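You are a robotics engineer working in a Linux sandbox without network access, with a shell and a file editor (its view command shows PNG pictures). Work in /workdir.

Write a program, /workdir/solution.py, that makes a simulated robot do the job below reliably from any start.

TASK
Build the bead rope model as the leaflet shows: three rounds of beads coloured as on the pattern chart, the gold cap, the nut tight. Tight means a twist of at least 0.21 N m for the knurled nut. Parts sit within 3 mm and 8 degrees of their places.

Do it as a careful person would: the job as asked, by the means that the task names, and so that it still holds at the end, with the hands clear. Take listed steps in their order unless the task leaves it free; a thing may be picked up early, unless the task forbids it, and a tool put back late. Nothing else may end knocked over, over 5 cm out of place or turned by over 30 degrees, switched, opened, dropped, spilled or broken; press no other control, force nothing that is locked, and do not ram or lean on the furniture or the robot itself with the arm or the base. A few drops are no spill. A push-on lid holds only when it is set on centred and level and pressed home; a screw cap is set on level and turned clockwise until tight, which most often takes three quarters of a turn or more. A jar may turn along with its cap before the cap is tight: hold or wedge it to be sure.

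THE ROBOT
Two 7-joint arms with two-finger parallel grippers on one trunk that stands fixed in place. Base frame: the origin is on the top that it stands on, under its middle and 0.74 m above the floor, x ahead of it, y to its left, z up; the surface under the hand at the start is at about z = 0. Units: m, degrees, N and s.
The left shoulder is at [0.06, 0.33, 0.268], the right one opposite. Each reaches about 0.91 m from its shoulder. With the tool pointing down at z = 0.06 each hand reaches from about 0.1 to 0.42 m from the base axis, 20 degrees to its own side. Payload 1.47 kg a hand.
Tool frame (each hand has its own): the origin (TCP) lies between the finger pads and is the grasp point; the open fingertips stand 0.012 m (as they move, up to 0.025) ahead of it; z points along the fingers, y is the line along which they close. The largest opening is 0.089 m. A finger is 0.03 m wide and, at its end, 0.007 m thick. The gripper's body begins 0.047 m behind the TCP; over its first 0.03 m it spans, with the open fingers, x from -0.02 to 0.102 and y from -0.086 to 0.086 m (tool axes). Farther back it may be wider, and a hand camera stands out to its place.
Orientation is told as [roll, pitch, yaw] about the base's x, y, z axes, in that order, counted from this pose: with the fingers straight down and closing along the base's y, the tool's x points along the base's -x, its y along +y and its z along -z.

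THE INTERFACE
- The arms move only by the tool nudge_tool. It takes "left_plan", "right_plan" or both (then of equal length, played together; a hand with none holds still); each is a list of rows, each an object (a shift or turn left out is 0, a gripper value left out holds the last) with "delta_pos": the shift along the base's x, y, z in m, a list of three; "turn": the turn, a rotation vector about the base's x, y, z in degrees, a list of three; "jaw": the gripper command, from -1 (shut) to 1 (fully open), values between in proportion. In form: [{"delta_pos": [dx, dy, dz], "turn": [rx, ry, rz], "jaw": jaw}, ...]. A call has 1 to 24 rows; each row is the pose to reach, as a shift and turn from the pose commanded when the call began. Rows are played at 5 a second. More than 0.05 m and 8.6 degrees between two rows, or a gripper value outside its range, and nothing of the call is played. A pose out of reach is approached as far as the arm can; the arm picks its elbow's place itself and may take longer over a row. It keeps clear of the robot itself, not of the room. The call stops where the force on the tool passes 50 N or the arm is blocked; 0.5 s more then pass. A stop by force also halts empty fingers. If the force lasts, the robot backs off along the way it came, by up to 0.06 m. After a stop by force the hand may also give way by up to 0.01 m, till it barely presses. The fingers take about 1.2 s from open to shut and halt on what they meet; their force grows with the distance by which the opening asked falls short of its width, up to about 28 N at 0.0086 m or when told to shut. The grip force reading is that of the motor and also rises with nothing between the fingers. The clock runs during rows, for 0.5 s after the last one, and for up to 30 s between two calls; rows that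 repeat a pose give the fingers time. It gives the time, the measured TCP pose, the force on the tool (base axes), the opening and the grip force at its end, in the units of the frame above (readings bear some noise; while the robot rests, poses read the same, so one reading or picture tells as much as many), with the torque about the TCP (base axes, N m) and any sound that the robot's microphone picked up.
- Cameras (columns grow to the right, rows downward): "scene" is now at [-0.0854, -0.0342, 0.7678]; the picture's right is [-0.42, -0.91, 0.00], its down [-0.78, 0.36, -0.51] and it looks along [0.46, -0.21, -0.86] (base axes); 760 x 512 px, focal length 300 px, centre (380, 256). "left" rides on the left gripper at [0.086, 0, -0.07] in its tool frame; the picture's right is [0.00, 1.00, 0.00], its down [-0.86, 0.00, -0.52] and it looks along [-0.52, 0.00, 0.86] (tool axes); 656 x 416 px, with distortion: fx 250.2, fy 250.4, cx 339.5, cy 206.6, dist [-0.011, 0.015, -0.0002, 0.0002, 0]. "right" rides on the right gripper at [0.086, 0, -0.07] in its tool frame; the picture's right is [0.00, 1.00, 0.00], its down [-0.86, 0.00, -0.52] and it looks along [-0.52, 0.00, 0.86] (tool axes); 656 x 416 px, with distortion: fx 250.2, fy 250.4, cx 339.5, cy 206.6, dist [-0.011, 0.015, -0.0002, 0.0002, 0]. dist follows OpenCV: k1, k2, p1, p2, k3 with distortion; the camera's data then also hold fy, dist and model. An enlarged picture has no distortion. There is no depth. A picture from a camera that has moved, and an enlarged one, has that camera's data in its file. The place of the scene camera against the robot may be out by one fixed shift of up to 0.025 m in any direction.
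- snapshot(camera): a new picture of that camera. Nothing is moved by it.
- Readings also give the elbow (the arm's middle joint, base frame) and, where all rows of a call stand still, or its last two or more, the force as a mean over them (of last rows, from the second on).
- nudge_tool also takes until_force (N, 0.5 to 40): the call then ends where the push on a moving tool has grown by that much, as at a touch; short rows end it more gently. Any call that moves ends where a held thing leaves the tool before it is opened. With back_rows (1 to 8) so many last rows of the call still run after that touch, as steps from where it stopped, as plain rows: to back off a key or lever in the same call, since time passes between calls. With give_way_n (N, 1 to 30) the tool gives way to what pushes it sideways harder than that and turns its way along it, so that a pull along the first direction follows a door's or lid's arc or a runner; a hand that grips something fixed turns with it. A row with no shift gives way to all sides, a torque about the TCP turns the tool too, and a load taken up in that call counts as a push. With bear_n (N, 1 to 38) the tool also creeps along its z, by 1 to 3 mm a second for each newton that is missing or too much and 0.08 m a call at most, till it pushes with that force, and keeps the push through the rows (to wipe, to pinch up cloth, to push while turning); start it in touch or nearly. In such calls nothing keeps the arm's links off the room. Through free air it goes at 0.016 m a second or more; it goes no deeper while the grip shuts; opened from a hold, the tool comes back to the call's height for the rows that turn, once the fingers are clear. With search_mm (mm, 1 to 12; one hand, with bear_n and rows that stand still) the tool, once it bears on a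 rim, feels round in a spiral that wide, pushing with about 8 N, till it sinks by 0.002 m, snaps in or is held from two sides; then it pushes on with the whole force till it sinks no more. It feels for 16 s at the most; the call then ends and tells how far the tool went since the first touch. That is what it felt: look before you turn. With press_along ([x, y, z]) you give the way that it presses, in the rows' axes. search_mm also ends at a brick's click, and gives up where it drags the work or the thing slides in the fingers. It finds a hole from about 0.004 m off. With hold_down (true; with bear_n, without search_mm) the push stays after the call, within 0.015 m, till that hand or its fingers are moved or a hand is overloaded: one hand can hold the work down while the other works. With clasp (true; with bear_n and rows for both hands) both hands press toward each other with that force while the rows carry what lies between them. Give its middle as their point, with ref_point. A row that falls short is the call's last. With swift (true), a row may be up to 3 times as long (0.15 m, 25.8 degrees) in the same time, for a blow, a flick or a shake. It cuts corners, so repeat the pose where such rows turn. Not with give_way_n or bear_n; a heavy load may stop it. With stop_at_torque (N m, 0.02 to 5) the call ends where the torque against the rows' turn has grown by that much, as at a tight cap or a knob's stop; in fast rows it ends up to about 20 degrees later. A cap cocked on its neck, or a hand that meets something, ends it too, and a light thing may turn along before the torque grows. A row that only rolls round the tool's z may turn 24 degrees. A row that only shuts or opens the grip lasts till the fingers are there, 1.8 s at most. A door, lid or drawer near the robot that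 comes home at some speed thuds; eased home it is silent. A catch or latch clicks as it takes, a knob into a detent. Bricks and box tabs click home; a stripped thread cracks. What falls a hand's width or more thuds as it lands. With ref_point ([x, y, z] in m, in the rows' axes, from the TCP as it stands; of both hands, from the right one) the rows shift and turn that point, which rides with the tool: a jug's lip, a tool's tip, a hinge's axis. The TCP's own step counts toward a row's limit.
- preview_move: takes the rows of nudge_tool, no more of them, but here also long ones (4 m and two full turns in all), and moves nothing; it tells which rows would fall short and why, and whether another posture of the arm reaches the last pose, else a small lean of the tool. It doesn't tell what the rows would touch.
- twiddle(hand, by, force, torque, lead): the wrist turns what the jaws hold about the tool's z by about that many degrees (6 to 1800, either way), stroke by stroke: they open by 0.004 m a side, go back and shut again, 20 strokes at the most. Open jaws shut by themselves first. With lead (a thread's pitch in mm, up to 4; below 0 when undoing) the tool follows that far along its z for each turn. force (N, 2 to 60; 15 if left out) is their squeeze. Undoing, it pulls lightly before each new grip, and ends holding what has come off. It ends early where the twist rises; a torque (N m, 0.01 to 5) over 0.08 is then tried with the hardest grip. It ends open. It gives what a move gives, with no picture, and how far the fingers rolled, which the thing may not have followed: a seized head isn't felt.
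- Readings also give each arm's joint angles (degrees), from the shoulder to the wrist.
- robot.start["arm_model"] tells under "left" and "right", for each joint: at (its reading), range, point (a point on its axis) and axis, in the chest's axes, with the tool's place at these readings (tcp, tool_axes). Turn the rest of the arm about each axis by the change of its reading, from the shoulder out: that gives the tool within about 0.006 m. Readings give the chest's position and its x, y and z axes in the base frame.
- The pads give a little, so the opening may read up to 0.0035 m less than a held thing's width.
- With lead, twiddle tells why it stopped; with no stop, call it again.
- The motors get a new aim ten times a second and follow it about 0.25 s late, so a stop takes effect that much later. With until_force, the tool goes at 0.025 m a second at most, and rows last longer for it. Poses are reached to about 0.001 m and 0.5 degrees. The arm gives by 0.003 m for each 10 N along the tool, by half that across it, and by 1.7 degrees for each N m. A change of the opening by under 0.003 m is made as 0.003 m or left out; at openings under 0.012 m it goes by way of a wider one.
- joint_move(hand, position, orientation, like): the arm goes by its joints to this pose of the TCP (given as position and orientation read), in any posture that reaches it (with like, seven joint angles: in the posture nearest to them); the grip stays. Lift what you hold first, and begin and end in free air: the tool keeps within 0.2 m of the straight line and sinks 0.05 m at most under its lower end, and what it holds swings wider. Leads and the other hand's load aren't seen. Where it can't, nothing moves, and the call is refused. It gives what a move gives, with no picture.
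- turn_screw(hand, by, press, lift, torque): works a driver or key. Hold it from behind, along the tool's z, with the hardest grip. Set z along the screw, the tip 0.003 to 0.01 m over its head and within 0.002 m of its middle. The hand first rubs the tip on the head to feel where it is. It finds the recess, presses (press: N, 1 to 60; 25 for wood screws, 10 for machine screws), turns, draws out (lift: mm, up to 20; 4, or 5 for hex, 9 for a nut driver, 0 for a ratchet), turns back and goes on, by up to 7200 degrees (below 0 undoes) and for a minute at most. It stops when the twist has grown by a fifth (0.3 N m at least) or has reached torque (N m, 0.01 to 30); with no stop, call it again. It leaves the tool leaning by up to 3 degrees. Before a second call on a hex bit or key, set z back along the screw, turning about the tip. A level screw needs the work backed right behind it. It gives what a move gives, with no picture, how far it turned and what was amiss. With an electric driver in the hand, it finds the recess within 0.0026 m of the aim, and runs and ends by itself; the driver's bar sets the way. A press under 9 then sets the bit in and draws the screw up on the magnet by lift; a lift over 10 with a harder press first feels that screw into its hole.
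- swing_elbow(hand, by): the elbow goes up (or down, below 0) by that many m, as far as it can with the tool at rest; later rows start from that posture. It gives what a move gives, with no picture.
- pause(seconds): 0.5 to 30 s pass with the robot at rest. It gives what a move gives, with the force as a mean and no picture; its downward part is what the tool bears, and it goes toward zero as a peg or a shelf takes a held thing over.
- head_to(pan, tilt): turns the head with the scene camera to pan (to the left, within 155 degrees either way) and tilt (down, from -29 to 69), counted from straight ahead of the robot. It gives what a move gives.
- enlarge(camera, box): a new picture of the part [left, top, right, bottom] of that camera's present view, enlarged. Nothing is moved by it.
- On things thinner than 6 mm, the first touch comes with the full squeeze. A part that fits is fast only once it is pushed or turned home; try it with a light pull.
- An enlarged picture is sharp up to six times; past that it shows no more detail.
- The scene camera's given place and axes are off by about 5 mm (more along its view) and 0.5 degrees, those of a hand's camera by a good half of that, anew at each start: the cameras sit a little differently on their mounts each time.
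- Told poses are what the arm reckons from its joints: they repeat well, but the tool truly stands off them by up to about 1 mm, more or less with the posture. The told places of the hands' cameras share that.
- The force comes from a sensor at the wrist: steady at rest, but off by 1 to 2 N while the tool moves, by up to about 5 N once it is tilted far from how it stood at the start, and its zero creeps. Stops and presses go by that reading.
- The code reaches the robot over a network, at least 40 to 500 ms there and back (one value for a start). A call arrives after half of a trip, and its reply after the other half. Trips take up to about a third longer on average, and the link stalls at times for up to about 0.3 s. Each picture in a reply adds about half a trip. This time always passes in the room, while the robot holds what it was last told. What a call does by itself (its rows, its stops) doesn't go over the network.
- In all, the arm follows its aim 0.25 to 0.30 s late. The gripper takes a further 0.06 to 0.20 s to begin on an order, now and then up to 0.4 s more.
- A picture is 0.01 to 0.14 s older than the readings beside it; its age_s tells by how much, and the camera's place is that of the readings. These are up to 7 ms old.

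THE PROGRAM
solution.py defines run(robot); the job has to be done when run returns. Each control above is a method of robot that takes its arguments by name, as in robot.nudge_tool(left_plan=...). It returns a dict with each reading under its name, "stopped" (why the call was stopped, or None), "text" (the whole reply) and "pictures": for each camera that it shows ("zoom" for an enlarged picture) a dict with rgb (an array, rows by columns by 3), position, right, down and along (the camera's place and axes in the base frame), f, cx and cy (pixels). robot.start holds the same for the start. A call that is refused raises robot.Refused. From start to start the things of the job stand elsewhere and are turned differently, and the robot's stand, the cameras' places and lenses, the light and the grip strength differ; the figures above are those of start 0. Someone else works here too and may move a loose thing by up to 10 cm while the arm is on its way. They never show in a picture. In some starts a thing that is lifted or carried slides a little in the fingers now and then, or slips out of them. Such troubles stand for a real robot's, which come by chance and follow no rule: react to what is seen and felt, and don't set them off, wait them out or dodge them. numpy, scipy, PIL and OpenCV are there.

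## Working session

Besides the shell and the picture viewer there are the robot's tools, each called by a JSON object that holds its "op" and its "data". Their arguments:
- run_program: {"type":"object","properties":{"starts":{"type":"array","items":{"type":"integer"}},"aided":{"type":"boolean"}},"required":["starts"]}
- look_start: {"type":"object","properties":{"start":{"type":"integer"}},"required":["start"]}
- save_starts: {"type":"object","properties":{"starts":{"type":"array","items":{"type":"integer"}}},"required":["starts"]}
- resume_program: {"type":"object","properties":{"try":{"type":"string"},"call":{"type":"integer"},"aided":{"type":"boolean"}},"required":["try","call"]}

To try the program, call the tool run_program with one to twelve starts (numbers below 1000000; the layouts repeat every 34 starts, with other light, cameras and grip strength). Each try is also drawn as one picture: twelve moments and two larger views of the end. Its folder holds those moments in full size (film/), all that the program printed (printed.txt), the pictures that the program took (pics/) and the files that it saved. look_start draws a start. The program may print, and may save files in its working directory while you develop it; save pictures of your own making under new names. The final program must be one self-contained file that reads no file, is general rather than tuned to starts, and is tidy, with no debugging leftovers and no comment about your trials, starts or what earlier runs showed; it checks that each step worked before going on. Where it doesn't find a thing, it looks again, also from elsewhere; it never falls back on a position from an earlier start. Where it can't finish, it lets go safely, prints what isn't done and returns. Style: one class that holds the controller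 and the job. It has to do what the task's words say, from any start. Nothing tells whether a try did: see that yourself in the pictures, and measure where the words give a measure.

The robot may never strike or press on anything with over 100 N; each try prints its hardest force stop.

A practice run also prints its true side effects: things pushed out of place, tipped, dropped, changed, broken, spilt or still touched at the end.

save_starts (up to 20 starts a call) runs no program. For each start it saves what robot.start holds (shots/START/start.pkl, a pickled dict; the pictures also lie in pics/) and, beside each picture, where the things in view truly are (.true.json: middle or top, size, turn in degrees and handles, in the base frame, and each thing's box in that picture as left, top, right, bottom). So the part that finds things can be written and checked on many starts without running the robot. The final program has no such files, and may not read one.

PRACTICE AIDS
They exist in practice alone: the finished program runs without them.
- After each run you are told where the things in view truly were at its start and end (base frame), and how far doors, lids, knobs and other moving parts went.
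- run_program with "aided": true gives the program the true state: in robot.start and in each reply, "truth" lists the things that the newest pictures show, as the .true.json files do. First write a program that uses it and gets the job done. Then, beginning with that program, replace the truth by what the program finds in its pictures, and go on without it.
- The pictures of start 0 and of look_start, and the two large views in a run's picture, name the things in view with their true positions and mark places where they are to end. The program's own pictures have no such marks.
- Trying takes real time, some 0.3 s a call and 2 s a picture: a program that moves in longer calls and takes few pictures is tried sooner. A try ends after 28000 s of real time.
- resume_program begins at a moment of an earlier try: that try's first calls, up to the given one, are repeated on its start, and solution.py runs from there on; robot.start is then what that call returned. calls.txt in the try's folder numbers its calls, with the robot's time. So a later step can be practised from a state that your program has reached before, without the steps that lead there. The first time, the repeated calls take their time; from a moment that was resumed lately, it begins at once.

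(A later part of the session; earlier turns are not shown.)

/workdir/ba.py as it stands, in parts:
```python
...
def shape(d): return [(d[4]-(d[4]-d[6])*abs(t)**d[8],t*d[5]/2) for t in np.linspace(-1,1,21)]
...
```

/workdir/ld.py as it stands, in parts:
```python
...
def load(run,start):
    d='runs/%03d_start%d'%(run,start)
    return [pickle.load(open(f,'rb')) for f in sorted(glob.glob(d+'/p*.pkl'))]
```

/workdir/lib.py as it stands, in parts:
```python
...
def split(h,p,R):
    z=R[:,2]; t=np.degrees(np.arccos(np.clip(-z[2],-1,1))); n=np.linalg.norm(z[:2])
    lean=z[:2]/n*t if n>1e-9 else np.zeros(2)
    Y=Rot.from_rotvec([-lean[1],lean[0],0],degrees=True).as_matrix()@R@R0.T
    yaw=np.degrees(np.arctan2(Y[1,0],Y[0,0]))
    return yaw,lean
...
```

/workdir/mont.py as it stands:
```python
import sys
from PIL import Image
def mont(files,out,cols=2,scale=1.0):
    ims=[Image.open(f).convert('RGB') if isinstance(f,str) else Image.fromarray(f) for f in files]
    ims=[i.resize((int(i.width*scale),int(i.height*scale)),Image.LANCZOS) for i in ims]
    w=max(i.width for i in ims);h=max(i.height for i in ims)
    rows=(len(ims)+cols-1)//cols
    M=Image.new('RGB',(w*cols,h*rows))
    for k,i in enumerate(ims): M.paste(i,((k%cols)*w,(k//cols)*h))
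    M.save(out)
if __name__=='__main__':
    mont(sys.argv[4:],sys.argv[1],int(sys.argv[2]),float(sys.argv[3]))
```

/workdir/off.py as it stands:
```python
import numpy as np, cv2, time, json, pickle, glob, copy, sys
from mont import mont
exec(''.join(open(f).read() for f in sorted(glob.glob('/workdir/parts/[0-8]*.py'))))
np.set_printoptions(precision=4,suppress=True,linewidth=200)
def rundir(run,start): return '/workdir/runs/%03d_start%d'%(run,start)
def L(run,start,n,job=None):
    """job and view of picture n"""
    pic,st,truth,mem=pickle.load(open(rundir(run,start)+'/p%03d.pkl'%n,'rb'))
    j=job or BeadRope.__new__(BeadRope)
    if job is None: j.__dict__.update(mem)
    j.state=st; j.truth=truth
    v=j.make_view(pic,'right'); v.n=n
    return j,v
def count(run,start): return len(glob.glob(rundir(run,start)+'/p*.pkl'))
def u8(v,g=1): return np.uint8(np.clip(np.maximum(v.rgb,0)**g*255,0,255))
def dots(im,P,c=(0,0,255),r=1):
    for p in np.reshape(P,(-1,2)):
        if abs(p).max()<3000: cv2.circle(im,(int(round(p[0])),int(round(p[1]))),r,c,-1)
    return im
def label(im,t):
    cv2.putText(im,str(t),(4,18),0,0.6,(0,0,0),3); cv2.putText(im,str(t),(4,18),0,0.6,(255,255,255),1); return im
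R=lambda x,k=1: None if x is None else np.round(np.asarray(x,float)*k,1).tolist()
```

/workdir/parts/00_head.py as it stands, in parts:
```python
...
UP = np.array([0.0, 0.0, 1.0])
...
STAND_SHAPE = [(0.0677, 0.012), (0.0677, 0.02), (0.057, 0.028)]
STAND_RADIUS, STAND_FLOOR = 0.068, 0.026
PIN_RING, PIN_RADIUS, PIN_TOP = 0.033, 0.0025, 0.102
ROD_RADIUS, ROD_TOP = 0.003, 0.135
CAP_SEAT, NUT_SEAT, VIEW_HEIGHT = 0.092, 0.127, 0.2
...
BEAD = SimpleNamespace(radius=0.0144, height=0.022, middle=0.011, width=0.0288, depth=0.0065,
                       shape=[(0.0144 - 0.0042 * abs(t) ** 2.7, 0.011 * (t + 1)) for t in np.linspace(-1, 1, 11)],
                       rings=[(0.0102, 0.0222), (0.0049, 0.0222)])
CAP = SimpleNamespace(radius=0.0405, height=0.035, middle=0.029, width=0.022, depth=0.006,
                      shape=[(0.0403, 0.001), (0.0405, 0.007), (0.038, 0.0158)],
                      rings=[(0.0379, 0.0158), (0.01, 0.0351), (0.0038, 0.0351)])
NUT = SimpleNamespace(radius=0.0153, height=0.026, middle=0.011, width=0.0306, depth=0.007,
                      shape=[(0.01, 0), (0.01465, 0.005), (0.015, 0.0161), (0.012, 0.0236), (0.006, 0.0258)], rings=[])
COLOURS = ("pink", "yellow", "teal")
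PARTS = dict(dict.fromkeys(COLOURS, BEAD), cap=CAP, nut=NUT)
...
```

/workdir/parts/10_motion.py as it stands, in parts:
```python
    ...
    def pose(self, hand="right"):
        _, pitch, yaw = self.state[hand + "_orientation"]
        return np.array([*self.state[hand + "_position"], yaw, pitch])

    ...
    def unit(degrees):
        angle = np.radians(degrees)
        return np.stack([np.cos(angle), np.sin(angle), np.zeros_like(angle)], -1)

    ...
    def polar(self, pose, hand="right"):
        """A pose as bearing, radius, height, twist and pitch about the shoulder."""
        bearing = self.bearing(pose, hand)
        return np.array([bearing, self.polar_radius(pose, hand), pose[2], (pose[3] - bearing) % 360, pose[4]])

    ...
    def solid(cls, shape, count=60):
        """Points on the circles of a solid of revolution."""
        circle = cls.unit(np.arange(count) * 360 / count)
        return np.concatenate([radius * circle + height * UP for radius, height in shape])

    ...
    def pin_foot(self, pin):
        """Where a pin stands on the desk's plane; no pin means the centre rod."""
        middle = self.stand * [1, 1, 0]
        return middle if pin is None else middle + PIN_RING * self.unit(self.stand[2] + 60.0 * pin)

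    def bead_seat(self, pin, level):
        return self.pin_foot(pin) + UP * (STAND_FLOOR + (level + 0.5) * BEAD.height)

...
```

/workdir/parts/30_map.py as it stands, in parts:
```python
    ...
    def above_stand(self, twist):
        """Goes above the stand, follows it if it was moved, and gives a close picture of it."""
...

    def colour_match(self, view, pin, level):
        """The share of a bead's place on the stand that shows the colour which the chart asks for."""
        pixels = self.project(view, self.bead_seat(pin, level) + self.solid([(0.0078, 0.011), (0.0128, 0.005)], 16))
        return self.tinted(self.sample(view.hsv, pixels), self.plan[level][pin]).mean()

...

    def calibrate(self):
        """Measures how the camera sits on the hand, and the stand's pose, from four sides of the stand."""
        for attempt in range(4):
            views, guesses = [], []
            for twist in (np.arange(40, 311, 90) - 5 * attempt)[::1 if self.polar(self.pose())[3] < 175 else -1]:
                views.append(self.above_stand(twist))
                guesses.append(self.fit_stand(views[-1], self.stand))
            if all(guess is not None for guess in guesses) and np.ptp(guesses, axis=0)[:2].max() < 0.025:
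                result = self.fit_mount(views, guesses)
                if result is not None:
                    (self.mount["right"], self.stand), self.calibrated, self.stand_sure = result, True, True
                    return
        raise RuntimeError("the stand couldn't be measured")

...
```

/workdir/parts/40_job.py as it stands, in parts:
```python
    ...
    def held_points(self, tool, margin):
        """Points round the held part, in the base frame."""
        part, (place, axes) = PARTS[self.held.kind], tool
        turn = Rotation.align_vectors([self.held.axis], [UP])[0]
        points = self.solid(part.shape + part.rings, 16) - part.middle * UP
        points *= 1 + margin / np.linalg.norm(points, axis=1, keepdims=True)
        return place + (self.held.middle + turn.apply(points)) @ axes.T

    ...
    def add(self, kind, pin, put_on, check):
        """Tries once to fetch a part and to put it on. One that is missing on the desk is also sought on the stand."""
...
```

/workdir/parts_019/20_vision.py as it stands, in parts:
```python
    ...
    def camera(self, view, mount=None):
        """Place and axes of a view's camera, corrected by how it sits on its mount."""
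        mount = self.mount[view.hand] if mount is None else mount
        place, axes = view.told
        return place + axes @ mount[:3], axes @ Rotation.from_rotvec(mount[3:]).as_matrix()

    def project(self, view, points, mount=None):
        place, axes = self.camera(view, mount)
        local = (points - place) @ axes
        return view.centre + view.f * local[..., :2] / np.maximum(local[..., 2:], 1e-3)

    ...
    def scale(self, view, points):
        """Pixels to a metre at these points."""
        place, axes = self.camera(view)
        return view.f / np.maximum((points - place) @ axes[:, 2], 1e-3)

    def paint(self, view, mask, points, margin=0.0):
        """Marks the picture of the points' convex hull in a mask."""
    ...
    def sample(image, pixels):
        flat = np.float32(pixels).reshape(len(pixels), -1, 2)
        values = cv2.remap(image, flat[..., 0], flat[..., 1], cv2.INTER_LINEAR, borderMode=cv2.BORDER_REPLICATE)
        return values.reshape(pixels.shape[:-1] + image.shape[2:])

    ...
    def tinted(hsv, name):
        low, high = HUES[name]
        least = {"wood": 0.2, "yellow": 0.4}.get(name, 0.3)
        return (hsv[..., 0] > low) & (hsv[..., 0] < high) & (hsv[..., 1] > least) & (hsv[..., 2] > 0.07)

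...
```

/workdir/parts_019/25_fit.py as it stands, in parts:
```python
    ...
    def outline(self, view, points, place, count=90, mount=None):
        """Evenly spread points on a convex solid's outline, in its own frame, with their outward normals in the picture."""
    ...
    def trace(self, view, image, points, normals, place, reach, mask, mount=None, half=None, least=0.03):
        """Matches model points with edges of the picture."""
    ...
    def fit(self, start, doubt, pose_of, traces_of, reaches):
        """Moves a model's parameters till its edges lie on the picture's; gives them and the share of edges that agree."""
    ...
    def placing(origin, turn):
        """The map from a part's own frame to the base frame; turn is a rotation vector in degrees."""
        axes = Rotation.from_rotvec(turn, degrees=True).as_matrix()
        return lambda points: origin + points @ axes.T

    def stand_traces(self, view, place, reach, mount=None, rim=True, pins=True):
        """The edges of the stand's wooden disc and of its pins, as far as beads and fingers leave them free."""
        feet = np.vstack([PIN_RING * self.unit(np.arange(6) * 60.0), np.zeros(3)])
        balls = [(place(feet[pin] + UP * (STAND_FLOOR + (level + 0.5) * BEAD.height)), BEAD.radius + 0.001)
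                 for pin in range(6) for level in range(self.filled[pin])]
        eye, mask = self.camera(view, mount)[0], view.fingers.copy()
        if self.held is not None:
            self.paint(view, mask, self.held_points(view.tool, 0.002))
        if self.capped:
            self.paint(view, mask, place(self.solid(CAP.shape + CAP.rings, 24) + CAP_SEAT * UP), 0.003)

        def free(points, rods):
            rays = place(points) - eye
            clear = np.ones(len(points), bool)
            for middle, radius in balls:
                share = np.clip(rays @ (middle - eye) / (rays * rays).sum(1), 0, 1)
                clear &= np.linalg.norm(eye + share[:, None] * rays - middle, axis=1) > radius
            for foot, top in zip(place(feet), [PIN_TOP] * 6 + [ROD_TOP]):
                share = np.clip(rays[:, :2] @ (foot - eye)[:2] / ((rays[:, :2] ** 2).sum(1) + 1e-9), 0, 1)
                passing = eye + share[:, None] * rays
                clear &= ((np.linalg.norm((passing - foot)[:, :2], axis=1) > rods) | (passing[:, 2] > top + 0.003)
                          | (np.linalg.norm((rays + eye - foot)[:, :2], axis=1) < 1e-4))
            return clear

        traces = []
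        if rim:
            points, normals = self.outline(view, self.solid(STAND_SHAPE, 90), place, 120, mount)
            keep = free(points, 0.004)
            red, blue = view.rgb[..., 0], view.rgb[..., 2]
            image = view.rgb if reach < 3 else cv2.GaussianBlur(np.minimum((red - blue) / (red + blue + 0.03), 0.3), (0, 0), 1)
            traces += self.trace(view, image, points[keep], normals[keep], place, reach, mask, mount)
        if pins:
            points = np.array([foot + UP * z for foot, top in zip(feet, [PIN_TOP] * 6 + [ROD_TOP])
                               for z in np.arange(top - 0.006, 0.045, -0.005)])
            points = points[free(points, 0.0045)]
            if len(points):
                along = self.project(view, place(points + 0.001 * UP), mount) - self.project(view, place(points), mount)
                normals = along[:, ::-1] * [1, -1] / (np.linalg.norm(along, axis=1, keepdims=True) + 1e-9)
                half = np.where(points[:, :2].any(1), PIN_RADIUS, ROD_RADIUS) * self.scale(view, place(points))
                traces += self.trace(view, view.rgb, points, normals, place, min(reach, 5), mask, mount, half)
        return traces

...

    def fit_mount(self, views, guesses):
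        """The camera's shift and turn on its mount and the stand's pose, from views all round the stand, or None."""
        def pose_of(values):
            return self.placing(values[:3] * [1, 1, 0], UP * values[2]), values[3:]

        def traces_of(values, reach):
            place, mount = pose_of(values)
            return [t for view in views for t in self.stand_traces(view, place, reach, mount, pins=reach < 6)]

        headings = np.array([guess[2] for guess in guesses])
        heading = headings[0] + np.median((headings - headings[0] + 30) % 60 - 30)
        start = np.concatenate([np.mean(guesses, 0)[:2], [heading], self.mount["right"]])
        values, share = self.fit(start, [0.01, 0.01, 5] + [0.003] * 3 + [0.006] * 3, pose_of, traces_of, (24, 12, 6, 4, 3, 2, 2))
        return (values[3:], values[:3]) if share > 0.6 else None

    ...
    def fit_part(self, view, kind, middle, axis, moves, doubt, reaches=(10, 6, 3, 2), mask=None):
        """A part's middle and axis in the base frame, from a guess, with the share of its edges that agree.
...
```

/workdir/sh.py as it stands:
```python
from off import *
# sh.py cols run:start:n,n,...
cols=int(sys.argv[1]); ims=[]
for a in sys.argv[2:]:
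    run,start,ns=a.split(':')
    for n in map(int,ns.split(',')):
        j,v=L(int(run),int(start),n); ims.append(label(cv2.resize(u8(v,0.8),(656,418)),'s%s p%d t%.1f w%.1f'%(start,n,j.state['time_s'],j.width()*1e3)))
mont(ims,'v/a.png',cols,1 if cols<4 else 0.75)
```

```bash
cd /workdir; grep -n "turn_nut" runs/020_start10/printed.txt | head -1; awk 'f||/turn_nut/{f=1; print}' runs/020_start10/printed.txt | cut -c1-330 | head -24
```

```text
246:1090.7 c795 p152 turn_nut (0.04, [-0.9, 0.3, 159.4], 179.7, [-4.2, -0.4, 7.2], 0.0293, 501)
1090.7 c795 p152 turn_nut (0.04, [-0.9, 0.3, 159.4], 179.7, [-4.2, -0.4, 7.2], 0.0293, 501)
1095.3 c799 p153 fit_stand [387.6, -226.5, -41.1]
1095.3 c799 p153 seen_at (True, 'nut', 0.79, [0.3, 0.3, 0.5], [0.5, -0.6])
1095.3 c799 p153 confirm (True, [3, 3, 3, 3, 3, 3])
1099.9 c804 p154 fit_stand [387.6, -226.8, -40.5]
1108.2 c809 p154 grip_nut ([0.1, 0.4, 149.2], [-0.8, 0.3, 0.1], [-0.05, -0.13, 0.01], [-1.1, 1.6, 0.2], 0.0293, 512)
1172.7 REPLY twiddle None None | right_position: [0.3884, -0.2265, 0.147] / right_wrist_force: [-0.5, 0.5, 0.1] / right_mean force: [-0.54, 0.4, 0.11] / right_gripper_width: 0.044 / fingers rolled: 1100.0 / strokes: 7
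1175.2 c812 p154 right_posture ('LEFT', [-46.5, -42.4, 55.4, 141.4, 35.8, 70.4, 169.4])
1176.5 c814 p155 fit_stand [388.1, -226.6, -40.0]
1176.5 c814 p155 seen_at (True, 'nut', 0.86, [-1.1, -0.1, -0.1], [0.2, 0.4])
1176.5 c814 p155 confirm (True, [3, 3, 3, 3, 3, 3])
1177.9 c815 p155 right_posture ('LEFT', [-47.7, -43.1, 56.2, 141.1, 36.7, 71.0, 168.7])
1179.9 REPLY nudge_tool None None | right_position: [0.3884, -0.2282, 0.2005] / right_wrist_force: [-0.6, 0.3, -0.3] / right_gripper_width: 0.044 / right hand out of reach, approached as far as the arm can: row 6 (row 6: joint 2, 7 at its end (1 is at the shoulder); short by 0.001 m and 6.0 degrees)
Trying again: the arm fell short
1182.7 c819 p156 recover (0, [388.1, -226.6, -40.0])
1184.0 c820 p156 right_posture ('LEFT', [-100.4, -115.4, 44.5, 133.9, 77.1, 139.9, 175.1])
1185.0 REPLY nudge_tool None None | right_position: [0.3883, -0.228, 0.2006] / right_wrist_force: [-0.4, 0.3, 0.0] / right_gripper_width: 0.0739 / right hand out of reach, approached as far as the arm can: row 1 (row 1: joint 2, 7 at its end (1 is at the shoulder); short by 0.001 m and 8.0 degrees)
Trying again: the arm fell short
1187.6 c824 p157 recover (0, [388.1, -226.6, -40.0])
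1189.0 c825 p157 right_posture ('LEFT', [-100.3, -115.4, 44.5, 134.3, 77.4, 139.9, 175.6])
1190.0 REPLY nudge_tool None None | right_position: [0.3876, -0.2287, 0.2016] / right_wrist_force: [-0.4, 0.3, -0.1] / right_gripper_width: 0.0889 / right hand out of reach, approached as far as the arm can: row 1 (row 1: joint 2, 7 at its end (1 is at the shoulder); short by 0.001 m and 7.0 degrees)
Trying again: the arm fell short
1192.2 c829 p158 recover (0, [388.1, -226.6, -40.0])
1193.6 c830 p158 right_posture ('LEFT', [-101.1, -115.7, 43.9, 134.3, 77.4, 140.6, 175.6])
```

```bash
cd /workdir; cat > t12.py <<'EOF'
from off import *
for run,s,ns in [(20,10,(153,154,155,156)),(20,1,(171,172,174)),(20,2,(188,189,191)),(20,5,(137,139)),(20,6,(155,157)),(20,9,(137,139))]:
    for n in ns:
        j,v=L(run,s,n); print(s,n,R(j.polar(j.pose())[[0,3]]),R(j.polar(j.pose())[1],1e3),j.state['right_joint angles'])
print(j.arm['range'])
EOF
python3 t12.py; rm -f v/a.png; python3 sh.py 2 20:7:139,140,141,135
```

```text
10 153 [17.6, 179.7] 342.4 [2.8, -24.1, 13.8, 145.2, 6.7, 57.8, -5.4]
10 154 [17.5, 180.3] 343.2 [2.8, -23.5, 13.7, 144.0, 6.5, 59.1, -5.8]
10 155 [17.3, 339.9] 344.1 [-46.6, -42.2, 55.4, 141.4, 35.7, 70.4, 169.4]
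10 156 [17.2, 298.0] 343.8 [-100.4, -115.4, 44.5, 134.3, 77.4, 139.9, 175.1]
1 171 [28.7, 180.1] 418.7 [16.6, -7.8, 11.8, 130.1, 1.7, 57.8, -1.3]
1 172 [28.8, 29.6] 419.3 [25.8, -7.4, 3.0, 129.6, 0.3, 58.3, 150.2]
1 174 [28.8, 129.5] 419.8 [16.7, -7.5, 11.7, 129.7, 2.1, 58.0, 48.8]
2 188 [14.9, 179.9] 427.8 [6.3, -6.1, 8.5, 128.3, 1.0, 57.8, -0.7]
2 189 [15.0, 30.1] 428.2 [4.9, -6.1, 9.7, 128.3, 1.2, 57.7, 148.8]
2 191 [15.0, 132.1] 428.2 [7.8, -6.2, 7.1, 128.6, 0.7, 57.4, 47.4]
5 137 [8.8, 30.2] 432.6 [3.2, -5.3, 5.5, 127.7, 0.6, 57.5, 149.3]
5 139 [8.8, 135.6] 433.2 [5.0, -4.7, 3.4, 126.9, 1.1, 58.4, 43.4]
6 155 [18.7, 29.5] 419.0 [5.3, -8.1, 12.9, 130.4, 2.3, 57.3, 148.6]
6 157 [18.8, 122.7] 418.7 [8.6, -7.8, 9.7, 130.1, 1.9, 57.7, 55.7]
9 137 [15.0, 29.5] 427.9 [4.1, -6.3, 10.5, 128.6, 1.4, 57.5, 149.4]
9 139 [15.0, 133.0] 428.1 [7.5, -5.9, 7.3, 128.3, 1.0, 57.8, 46.2]
[[-175.0, 175.0], [-116.0, 118.0], [-175.0, 175.0], [-3.0, 181.0], [-175.0, 175.0], [-95.0, 178.0], [-175.0, 175.0]]
```

View /workdir/v/a.png

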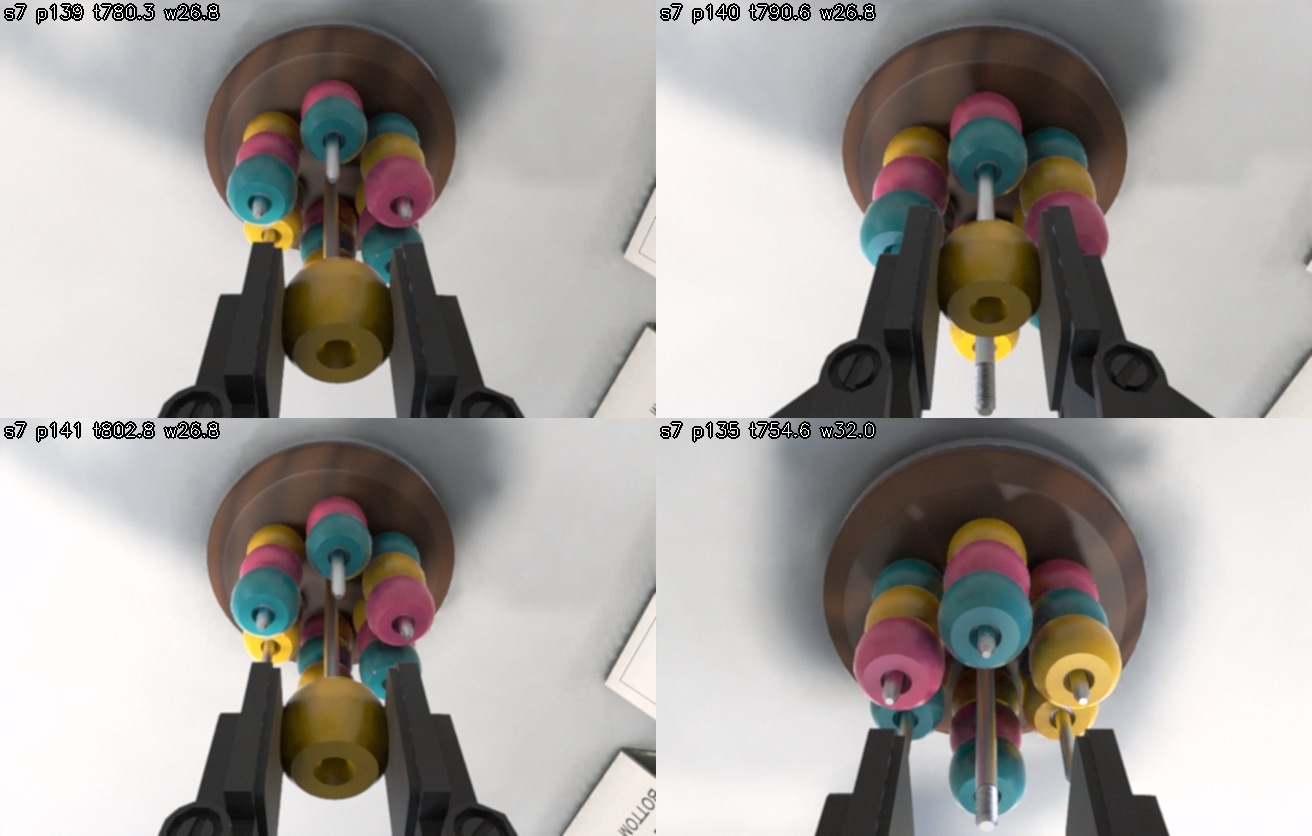

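```bash
cd /workdir; python3 - <<'EOF'
p='parts/25_fit.py'; s=open(p).read()
a=s.index('    def stand_traces('); b=s.index('    def fit_mount(')
s=s[:a]+'''    def stand_traces(self, view, place, reach, mount=None, rim=True, pins=True):
        """The edges of the stand's wooden disc and of its pins, as far as beads, pins and fingers leave them free."""
        feet, tops = np.vstack([PIN_RING * self.unit(np.arange(6) * 60.0), np.zeros(3)]), [PIN_TOP] * 6 + [ROD_TOP]
        columns = [(foot, 0.0045, top + 0.002) for foot, top in zip(place(feet), tops)]
        for foot, count in zip(place(feet), self.filled):
            top = STAND_FLOOR + count * BEAD.height
            columns += [(foot, BEAD.radius + 0.001, top - 0.003), (foot, BEAD.radius - 0.003, top + 0.001)][:2 * count]
        eye, mask = self.camera(view, mount)[0], view.fingers.copy()
        if self.held is not None:
            self.paint(view, mask, self.held_points(view.tool, 0.002))
        if self.capped:
            self.paint(view, mask, place(self.solid(CAP.shape + CAP.rings, 24) + CAP_SEAT * UP), 0.003)

        def free(points):
            rays = place(points) - eye
            clear = np.ones(len(points), bool)
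            for foot, radius, top in columns:
                nearest = rays[:, :2] @ (foot - eye)[:2] / ((rays[:, :2] ** 2).sum(1) + 1e-9)
                entry = (top - eye[2]) / rays[:, 2]
                passing = eye + np.minimum(np.maximum(nearest, entry), 1)[:, None] * rays
                own = (np.linalg.norm((rays + eye - foot)[:, :2], axis=1) < 1e-4) & (radius < 0.01)
                clear &= (entry > 1) | (np.linalg.norm((passing - foot)[:, :2], axis=1) > radius) | own
            return clear

        traces = []
        if rim:
            points, normals = self.outline(view, self.solid(STAND_SHAPE, 90), place, 120, mount)
            keep = free(points)
            red, blue = view.rgb[..., 0], view.rgb[..., 2]
            image = view.rgb if reach < 3 else cv2.GaussianBlur(np.minimum((red - blue) / (red + blue + 0.03), 0.3), (0, 0), 1)
            traces += self.trace(view, image, points[keep], normals[keep], place, reach, mask, mount)
        if pins:
            points = np.array([foot + UP * z for foot, top in zip(feet, tops) for z in np.arange(top - 0.003, 0.045, -0.004)])
            points = points[free(points)]
            if len(points):
                along = self.project(view, place(points + 0.001 * UP), mount) - self.project(view, place(points), mount)
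                normals = along[:, ::-1] * [1, -1] / (np.linalg.norm(along, axis=1, keepdims=True) + 1e-9)
                half = np.where(points[:, :2].any(1), PIN_RADIUS, ROD_RADIUS) * self.scale(view, place(points))
                traces += self.trace(view, view.rgb, points, normals, place, min(reach, 5), mask, mount, half)
        return traces

    def fit_stand(self, view, guess, turned=True):
        """The stand's [x, y, heading] in one close view, from a guess that is good to about 1 cm, or None.

        Unless it may have been turned, the guess's heading counts for more than a few glimpses of pins.
        """
        def pose_of(values):
            return self.placing(values[[0, 1, 3]], UP * values[2]), None

        def rim(values, reach):
            return self.stand_traces(view, pose_of(values)[0], reach, pins=False)

        def whole(values, reach):
            return self.stand_traces(view, pose_of(values)[0], reach)

        def match(heading):
            place = self.placing(values[[0, 1, 3]], UP * heading)
            traces = self.stand_traces(view, place, 1.5, rim=False)
            tops = [PIN_RING * self.unit(60.0 * pin) + self.solid([(0.009, STAND_FLOOR + count * BEAD.height)], 16)
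                    for pin, count in enumerate(self.filled) if count == min(self.filled) > 0]
            hsv = self.sample(view.hsv, self.project(view, place(np.vstack(tops)))) if tops else np.zeros((1, 3))
            return ((np.mean(np.minimum(traces[0].strength, 0.3)) if traces else 0)
                    + 0.0 * np.any([self.tinted(hsv, colour) for colour in COLOURS], 0).mean())

        wide = 0.012 * self.scale(view, np.append(guess[:2], 0.02))
        lift = 0.0002 if self.calibrated else 0.005
        values, _ = self.fit(np.append(guess, 0), [0.02, 0.02, 1, lift], pose_of, rim, (wide, wide / 2, 5, 3))
        values[2] = max(guess[2] + np.arange(-30, 30, 1.5), key=match) if turned else guess[2]
        values, share = self.fit(values, [0.003, 0.003, 3 if turned else 0.15, lift], pose_of, whole, (4, 2.5, 2))
        return values[:3] if share > 0.5 else None

'''+s[b:]
open(p,'w').write(s)
EOF
cat > t13.py <<'EOF'
from off import *
import re
from multiprocessing import Pool
def work(a):
    run,s=a
    out=[]
    for l in open(rundir(run,s)+'/printed.txt'):
        m=re.search(r' p(\d+) fit_stand \[',l)
        if not m: continue
        n=int(m.group(1))
        if n<16 or n%2: continue
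        j,v=L(run,s,n)
        t=[t for t in j.truth or [] if 'stand' in t['name']]
        if not t or j.capped: continue
        yaw=t[0]['yaw']; yaw+=60*np.round((j.stand[2]-yaw)/60)
        if min(j.filled)==0 and n%4: continue
        g=np.array([*j.stand[:2],yaw])
        r=[j.fit_stand(v,g+[0,0,d],False) for d in (0,1.5)]+[j.fit_stand(v,g+[0.004,-0.003,14],True)]
        out.append((s,n,min(j.filled),sum(j.filled),j.held is not None,[np.nan if x is None else (x[2]-yaw+30)%60-30 for x in r]))
    return out
if __name__=='__main__':
    with Pool(2) as p: res=sum(p.map(work,[(20,1),(20,7),(20,6),(20,10),(19,4)]),[])
    pickle.dump(res,open('t13.pkl','wb'))
    for lev in range(4):
        for held in (False,True):
            e=np.array([r[5] for r in res if r[2]==lev and r[4]==held])
            if len(e): print(lev,held,len(e),'mean',R(np.nanmean(e,0),1),'sd',np.nanstd(e,0).round(2),'max',R(np.nanmax(abs(e),0)),'nan',np.isnan(e).sum(0),'bad',(abs(e[:,2])>2).sum())
EOF
time python3 t13.py
```

```text
0 False 3 mean [-0.0, 1.4, -0.0] sd [0.01 0.02 0.03] max [0.0, 1.4, 0.1] nan [0 0 0] bad 0
0 True 17 mean [0.1, 1.4, 0.4] sd [0.08 0.06 0.47] max [0.3, 1.5, 1.1] nan [0 0 0] bad 0
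1 False 6 mean [-0.0, 1.4, -0.0] sd [0.04 0.03 0.11] max [0.1, 1.4, 0.2] nan [0 0 0] bad 0
1 True 30 mean [0.0, 1.4, 0.3] sd [0.05 0.04 0.43] max [0.1, 1.5, 1.2] nan [0 0 0] bad 0
2 False 9 mean [0.0, 1.5, 0.1] sd [0.03 0.02 0.29] max [0.1, 1.5, 0.5] nan [0 0 0] bad 0
2 True 44 mean [-0.0, 1.5, -1.3] sd [0.04 0.02 7.4 ] max [0.1, 1.5, 20.2] nan [0 0 0] bad 13
3 True 4 mean [0.0, 1.5, -6.9] sd [ 0.01  0.   13.08] max [0.0, 1.5, 29.6] nan [0 0 0] bad 1
real	0m14.776s
user	0m23.828s
sys	0m0.395s
```

```bash
cd /workdir; python3 - <<'EOF'
p='parts/25_fit.py'; s=open(p).read()
a=s.index('        def match(heading):'); b=s.index('        wide = 0.012')
s=s[:a]+'''        def match(heading):
            place = self.placing(values[[0, 1, 3]], UP * heading)
            strengths = [t.strength for t in self.stand_traces(view, place, 1.5, rim=False)]
            return np.mean(np.minimum(strengths, 0.3)) if strengths else 0

'''+s[b:]
s=s.replace('3 if turned else 0.15','3 if turned else 0.4')
open(p,'w').write(s)
EOF
sed -i 's/if n<16 or n%2: continue/if n<16: continue/; s/if min(j.filled)==0 and n%4: continue/if min(j.filled)<2 and n%4: continue/; s/j.held is not None,\[/(j.held is not None)+int(j.pose()[2]<0.16),[/; s/for held in (False,True)/for held in (0,1,2)/' t13.py; time python3 t13.py; python3 -c "
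import pickle
for r in pickle.load(open('/workdir/t13.pkl','rb')):
    if abs(r[5][2])>2 and r[4]<2: print(r)"
```

```text
0 0 3 mean [-0.0, 0.2, -0.0] sd [0.03 0.05 0.03] max [0.1, 0.3, 0.1] nan [0 0 0] bad 0
0 1 4 mean [0.1, 0.5, 0.2] sd [0.25 0.16 0.29] max [0.5, 0.7, 0.5] nan [0 0 0] bad 0
0 2 13 mean [0.3, 1.1, 0.4] sd [0.28 0.19 0.49] max [0.7, 1.4, 1.1] nan [0 0 0] bad 0
1 0 3 mean [-0.0, 0.3, -0.0] sd [0.09 0.23 0.11] max [0.1, 0.7, 0.2] nan [0 0 0] bad 0
1 1 3 mean [-0.1, 0.6, -0.1] sd [0.08 0.15 0.11] max [0.2, 0.8, 0.2] nan [0 0 0] bad 0
1 2 13 mean [0.2, 1.2, 0.3] sd [0.26 0.26 0.42] max [0.7, 1.6, 1.1] nan [0 0 0] bad 0
2 0 30 mean [0.1, 1.1, 0.3] sd [0.22 0.25 0.46] max [0.8, 1.4, 1.1] nan [0 0 0] bad 0
2 1 44 mean [0.0, 1.3, 0.5] sd [0.23 0.2  1.77] max [0.6, 1.5, 8.4] nan [0 0 0] bad 2
2 2 44 mean [0.0, 1.4, -1.1] sd [0.19 0.22 7.53] max [0.4, 1.6, 20.2] nan [0 0 0] bad 14
3 1 8 mean [0.1, 1.4, -3.2] sd [0.04 0.05 9.99] max [0.2, 1.5, 29.6] nan [0 0 0] bad 1
(7, 145, 2, 16, 1, [np.float64(-0.12211922484917181), np.float64(1.337230304773719), np.float64(8.389643593314197)])
(7, 165, 2, 16, 1, [np.float64(-0.13988063762504055), np.float64(1.422163436535044), np.float64(8.105860582305844)])
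(10, 146, 3, 18, 1, [np.float64(0.08544716802229146), np.float64(1.3700170790525306), np.float64(-29.59547542581342)])
real	0m18.911s
user	0m33.806s
sys	0m0.578s
```

```bash
cd /workdir; python3 - <<'EOF'
import glob,re
n=0
for f in sorted(glob.glob('runs/0[12][890]_start*/printed.txt')):
    if '010_' in f: continue
    L=open(f).read().split('\n')
    for i,l in enumerate(L):
        m=re.search(r'p(\d+) lower \((\w+), \[([\d.]+), ([\d.]+)\], (.*)\)',l)
        if m:
            n+=1
            if float(m.group(4))>float(m.group(3))+2.5 and m.group(2)!='None' and not ('020_start7' in f and int(m.group(1))>141):
                h=[x for x in L[i-4:i] if 'fit_held' in x]
                print(f[5:16],m.groups(),h[-1].split('fit_held')[1] if h else '')
print(n)
EOF
for s in 1 2 5 6 7 9 10; do echo "== $s"; grep -E "Trying|NONE|False|put_down|look_round|measure_stand|in_reach" runs/020_start$s/printed.txt | grep -v "fell short" | cut -c1-130; done
```

```text
020_start2/ ('38', '4', '85.0', '88.6', '[-1.2, 0.2, -0.4]')  [0.74, [-3.9, 0.0, 16.2], [-2.0, -0.5], 'true', [-4.3, -0.1, 17.6], 0]
020_start2/ ('168', '5', '88.0', '96.6', '[-1.3, 0.2, 0.2]')  [0.75, [-6.1, 0.1, 20.6], [8.2, 1.5]]
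020_start7/ ('58', '5', '82.0', '98.7', '[-0.3, 0.3, 0.1]')  [0.79, [-3.4, -0.1, 16.7], [-1.8, 0.1], 'true', [-4.4, -0.2, 17.9], 1]
020_start7/ ('140', '3', '93.0', '99.2', '[0.1, 0.5, -0.2]')  [0.82, [-3.6, -0.0, 16.1], [-1.1, 0.0], 'true', [-3.7, -0.5, 17.8], 1]
310
== 1
  70.2 c58 p21 look_round (20, [427.4, -128.0, -46.4])
Trying again: a part slipped out of the fingers
 268.3 c223 p59 look_round (17, [427.6, -127.9, -46.6])
 377.2 c310 p75 fit_stand NONE
 389.8 c326 p80 measure_stand (14, [427.5, -128.0, -46.5])
 883.5 c729 p152 put_down (3, [427.6, -128.2, -46.9])
== 2
  65.2 c42 p15 look_round (20, [474.0, -219.5, -45.5])
 462.6 c290 p63 seen_at (False, 'teal', 0.53, [0.2, 0.7, 1.3], [0.4, -0.8])
 515.9 c326 p71 seen_at (False, 'yellow', 0.6, [0.2, -0.6, 1.7], [-1.5, 0.2])
 584.2 c370 p79 seen_at (False, 'pink', 0.55, [0.7, 0.6, 1.7], [0.0, -0.5])
 690.4 c440 p93 seen_at (False, 'teal', 0.55, [0.2, -0.5, 1.2], [-1.0, 0.5])
 826.2 c523 p110 seen_at (False, 'yellow', 0.5, [-0.7, -0.2, 2.1], [1.4, -1.0])
 911.4 c582 p124 seen_at (False, 'pink', 0.55, [0.3, 0.0, 2.3], [-0.3, 0.7])
1024.4 c654 p138 seen_at (False, 'teal', 0.6, [0.3, -0.3, 1.9], [1.0, 1.0])
1142.2 c734 p161 seen_at (False, 'yellow', 0.59, [-0.5, -0.5, 2.5], [-0.2, 0.0])
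1271.0 c813 p175 seen_at (False, 'cap', 0.57, [0.6, 0.3, 0.6], [-1.2, 1.5])
1335.9 c856 p183 seen_at (False, 'nut', 0.57, [-0.4, -0.0, 0.3], [0.7, 0.0])
1335.9 c856 p183 seen_at (False, 'nut', 0.52, [-0.4, -0.0, -0.0], [0.9, 0.4])
1343.5 c862 p185 seen_at (False, 'nut', 0.6, [-0.3, 0.6, 0.5], [0.2, -0.3])
1343.5 c862 p185 seen_at (False, 'nut', 0.32, [-0.3, 0.6, 0.5], [0.6, -0.1])
== 5
  61.7 c42 p15 look_round (20, [488.1, -263.9, -61.8])
== 6
  48.1 c43 p15 look_round (20, [456.7, -195.8, -41.9])
Trying again: a part slipped out of the fingers
 275.9 c235 p55 look_round (15, [457.0, -195.6, -41.9])
Trying again: a part slipped out of the fingers
Trying again: a part slipped out of the fingers
== 7
  47.9 c43 p15 look_round (20, [458.9, -252.2, -46.2])
Trying again: a part slipped out of the fingers
 272.8 c237 p53 measure_stand (15, [459.0, -252.3, -46.1])
 441.1 c381 p79 seen_at (False, 'pink', 0.6, [0.1, -0.3, 1.7], [-0.5, 0.3])
 446.4 c387 p81 seen_at (False, 'pink', 0.58, [-0.1, 0.2, 1.1], [0.8, -0.3])
 485.3 c424 p89 seen_at (False, 'pink', 0.59, [0.6, 0.1, 1.1], [0.5, -0.9])
 528.3 c462 p97 seen_at (False, 'teal', 0.48, [0.8, 0.5, 0.9], [-1.1, 0.4])
 581.8 c505 p105 seen_at (False, 'yellow', 0.58, [0.5, -0.1, 1.6], [0.3, 1.5])
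 626.9 c543 p113 seen_at (False, 'yellow', 0.54, [0.2, 0.2, 2.0], [1.4, -1.5])
 671.0 c582 p121 seen_at (False, 'pink', 0.56, [0.2, -0.3, 2.9], [0.4, 0.4])
1104.3 c956 p171 put_down (4, [459.2, -252.2, -37.8])
1106.1 END 586 s real, calls 957 [3, 3, 3, 2, 3, 2] False False False []
== 9
  46.4 c42 p15 look_round (20, [473.5, -219.4, -45.0])
== 10
  59.2 c44 p15 look_round (20, [387.9, -226.3, -43.8])
 452.3 c336 p71 look_round (12, [387.6, -226.6, -43.9])
 685.0 c499 p98 put_down (8, [388.1, -226.5, -43.8])
 859.8 c624 p119 put_down (5, [388.1, -226.6, -43.8])
Trying again: a part slipped out of the fingers
1281.1 END 661 s real, calls 925 [3, 3, 3, 3, 3, 3] True True False []
```

```bash
cd /workdir; cat > t14.py <<'EOF'
from off import *
ims=[]
for run,s,n,kind in [(20,2,110,'yellow'),(20,7,97,'teal'),(20,2,175,'cap'),(20,2,183,'nut')]:
    j,v=L(run,s,n); im=u8(v,0.8).copy()
    j.stand=j.fit_stand(v,j.stand,False)
    if kind in COLOURS:
        j2,_=L(run,s,n+4); pin=[k for k in range(6) if j2.filled[k]!=j.filled[k]][0]; mid=j.bead_seat(pin,j.filled[pin]); print(j.colour_match(v,pin,j.filled[pin]))
    else: mid=j.pin_foot(None)+UP*(CAP_SEAT+CAP.middle if kind=='cap' else NUT_SEAT+NUT.middle+0.005)
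    T=[]; old=j.trace
    def tr(*a,**k):
        r=old(*a,**k); T.extend(r); return r
    j.trace=tr
    fit=j.fit_part(v,kind,mid,UP,np.eye(3)[[0,1,2,0,1]],[0.001,0.001,0.001,2,2],(6,3,2))
    k=1+len(PARTS[kind].rings)
    im=cv2.resize(im,None,fx=2,fy=2); c=j.project(v,mid)*2
    for t in T[-k:]:
        dots(im,t.targets[t.weights>0]*2+0.5,(0,255,0)); dots(im,t.targets[t.weights==0]*2+0.5,(255,0,0))
    x,y=np.clip(c-[220,220],0,np.array(im.shape[1::-1])-440).astype(int)
    ims.append(label(im[y:y+440,x:x+440].copy(),'%d %d %.2f'%(s,n,fit.share)))
mont(ims,'v/a.png',4,0.8)
EOF
rm -f v/a.png; python3 t14.py
```

```text
0.9375
0.9375
```

View /workdir/v/a.png

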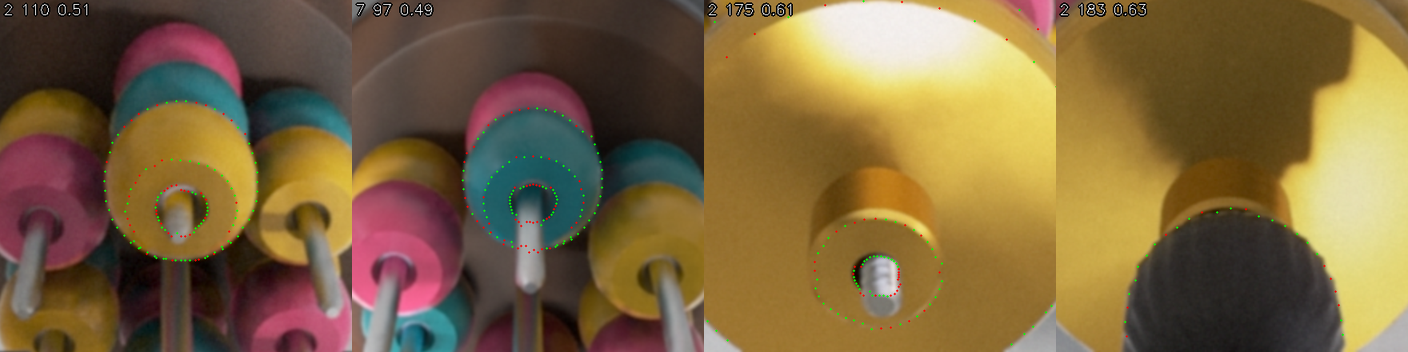

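```bash
cd /workdir; python3 - <<'EOF'
p='parts/30_map.py'; s=open(p).read()
a=s.index('    def colour_match('); b=s.index('    def calibrate(')
s=s[:a]+'''    def colour_share(self, view, kind, middle):
        """The share of the upper side of an upright part at this place that shows the part's colour."""
        radius, top = PARTS[kind].radius, PARTS[kind].shape[-1][1] - PARTS[kind].middle
        hsv = self.sample(view.hsv, self.project(view, middle + self.solid([(0.55 * radius, top), (0.8 * radius, top - 0.005)], 16)))
        if kind == "nut":
            return np.mean(~self.tinted(hsv, "yellow") & (hsv[:, 2] < 0.6 * np.percentile(view.hsv[..., 2], 75)))
        return np.mean(self.tinted(hsv, "yellow" if kind == "cap" else kind))

    def measure_stand(self):
        """Finds the stand anew, from two sides that agree; the beads on it tell which pin is which."""
        def match(heading):
            self.stand = np.append(pose[:2], heading)
            return sum(self.colour_share(view, self.plan[count - 1][pin], self.bead_seat(pin, count - 1))
                       for pin, count in enumerate(self.filled) if count)

        before, poses, twist = self.stand.copy(), [], self.polar(self.pose())[3]
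        for twist in sorted(np.arange(45, 330, 55), key=lambda other: abs(other - twist)):
            view = self.above_stand(twist)
            pose = self.fit_stand(view, np.append(self.stand[:2], before[2]))
            if pose is None:
                continue
            pose[2] = max(pose[2] + np.arange(-180, 180, 60), key=lambda other: match(other) - abs(other - before[2]) / 600)
            self.stand = pose.copy()
            for other in poses:
                if (np.abs(pose - other) < [0.002, 0.002, 2.5 if min(self.filled) < 3 else 360]).all():
                    pose = (pose + other) / 2
                    self.stand, self.stand_sure = before if (np.abs(pose - before) < 1e-3 * np.array([1, 1, 1000])).all() else pose, True
                    self.things = [thing for thing in self.things if np.linalg.norm(thing.place[:2] - pose[:2]) > STAND_RADIUS]
                    return
            poses.append(pose)
        raise RuntimeError("the stand couldn't be measured")

'''+s[b:]
open(p,'w').write(s)
p='parts/25_fit.py'; s=open(p).read()
s=s.replace('3 if turned else 0.4','3 if turned else 0.3')
open(p,'w').write(s)
EOF
cat > t15.py <<'EOF'
from off import *
import re
from multiprocessing import Pool
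def sc(j,v,kind,mid):
    fit=j.fit_part(v,kind,mid,UP,np.eye(3)[[0,1,2,0,1]],[0.001,0.001,0.001,2,2],(6,3,2))
    return fit.share,j.colour_share(v,kind,mid),np.linalg.norm(fit.middle-mid)*1e3,np.degrees(np.arccos(fit.axis[2]))
def work(a):
    run,s=a; out=[]; seen=set(); Ls=open(rundir(run,s)+'/printed.txt').read().split('\n'); pin=None
    for l in Ls:
        m=re.search(r' lower \((\w+)',l)
        if m: pin=eval(m.group(1))
        m=re.search(r" p(\d+) seen_at \(\w+, '(\w+)'",l)
        if not m or m.group(1) in seen: continue
        n=int(m.group(1)); kind=m.group(2); seen.add(m.group(1))
        j,v=L(run,s,n); st=j.fit_stand(v,j.stand,False)
        if st is not None: j.stand=st
        c=j.pin_foot(None)
        if kind in COLOURS:
            lev=j.filled[pin]
            out.append(('bead',1,s,n,sc(j,v,kind,j.bead_seat(pin,lev))))
            if lev<2: out.append(('bead',0,s,n,sc(j,v,j.plan[lev+1][pin],j.bead_seat(pin,lev+1))))
            k=(pin+1)%6
            if j.filled[k]<3: out.append(('bead',0,s,n,sc(j,v,j.plan[j.filled[k]][k],j.bead_seat(k,j.filled[k]))))
            if sum(j.filled)>15: out.append(('cap',0,s,n,sc(j,v,'cap',c+UP*(CAP_SEAT+CAP.middle))))
        elif kind=='cap':
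            out.append(('cap',1,s,n,sc(j,v,'cap',c+UP*(CAP_SEAT+CAP.middle))))
            for h in (0,0.005): out.append(('nut',0,s,n,sc(j,v,'nut',c+UP*(NUT_SEAT+NUT.middle+h))))
        else:
            out.append(('nut',1,s,n,max(sc(j,v,'nut',c+UP*(NUT_SEAT+NUT.middle+h)) for h in (0,0.002,0.005))))
    return out
if __name__=='__main__':
    with Pool(2) as p: res=sum(p.map(work,[(20,s) for s in (1,2,5,6,7,9,10)]+[(19,s) for s in (0,4,8,13)]),[])
    for kind in ('bead','cap','nut'):
        for t in (1,0):
            e=np.array([r[4] for r in res if r[0]==kind and r[1]==t])
            print(kind,t,len(e),'share',np.percentile(e[:,0],[0,10,90,100]).round(2),'col',np.percentile(e[:,1],[0,10,90,100]).round(2),'max d, tilt',R(e[:,2:].max(0)))
EOF
time python3 t15.py
```

```text
bead 1 211 share [0.52 0.63 0.85 0.92] col [0.31 0.88 1.   1.  ] max d, tilt [3.1, 2.7]
bead 0 319 share [0.12 0.23 0.48 0.64] col [0.   0.   0.07 0.31] max d, tilt [1.9, 7.4]
cap 1 11 share [0.59 0.63 0.83 0.84] col [0.81 0.91 0.97 0.97] max d, tilt [0.9, 1.9]
cap 0 21 share [0.26 0.28 0.4  0.44] col [0.12 0.12 0.22 0.31] max d, tilt [1.7, 5.3]
nut 1 28 share [0.57 0.67 0.91 0.97] col [1. 1. 1. 1.] max d, tilt [2.4, 1.6]
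nut 0 22 share [0.15 0.19 0.44 0.48] col [0.   0.   0.03 0.03] max d, tilt [1.1, 0.4]
real	0m10.156s
user	0m18.337s
sys	0m0.411s
```

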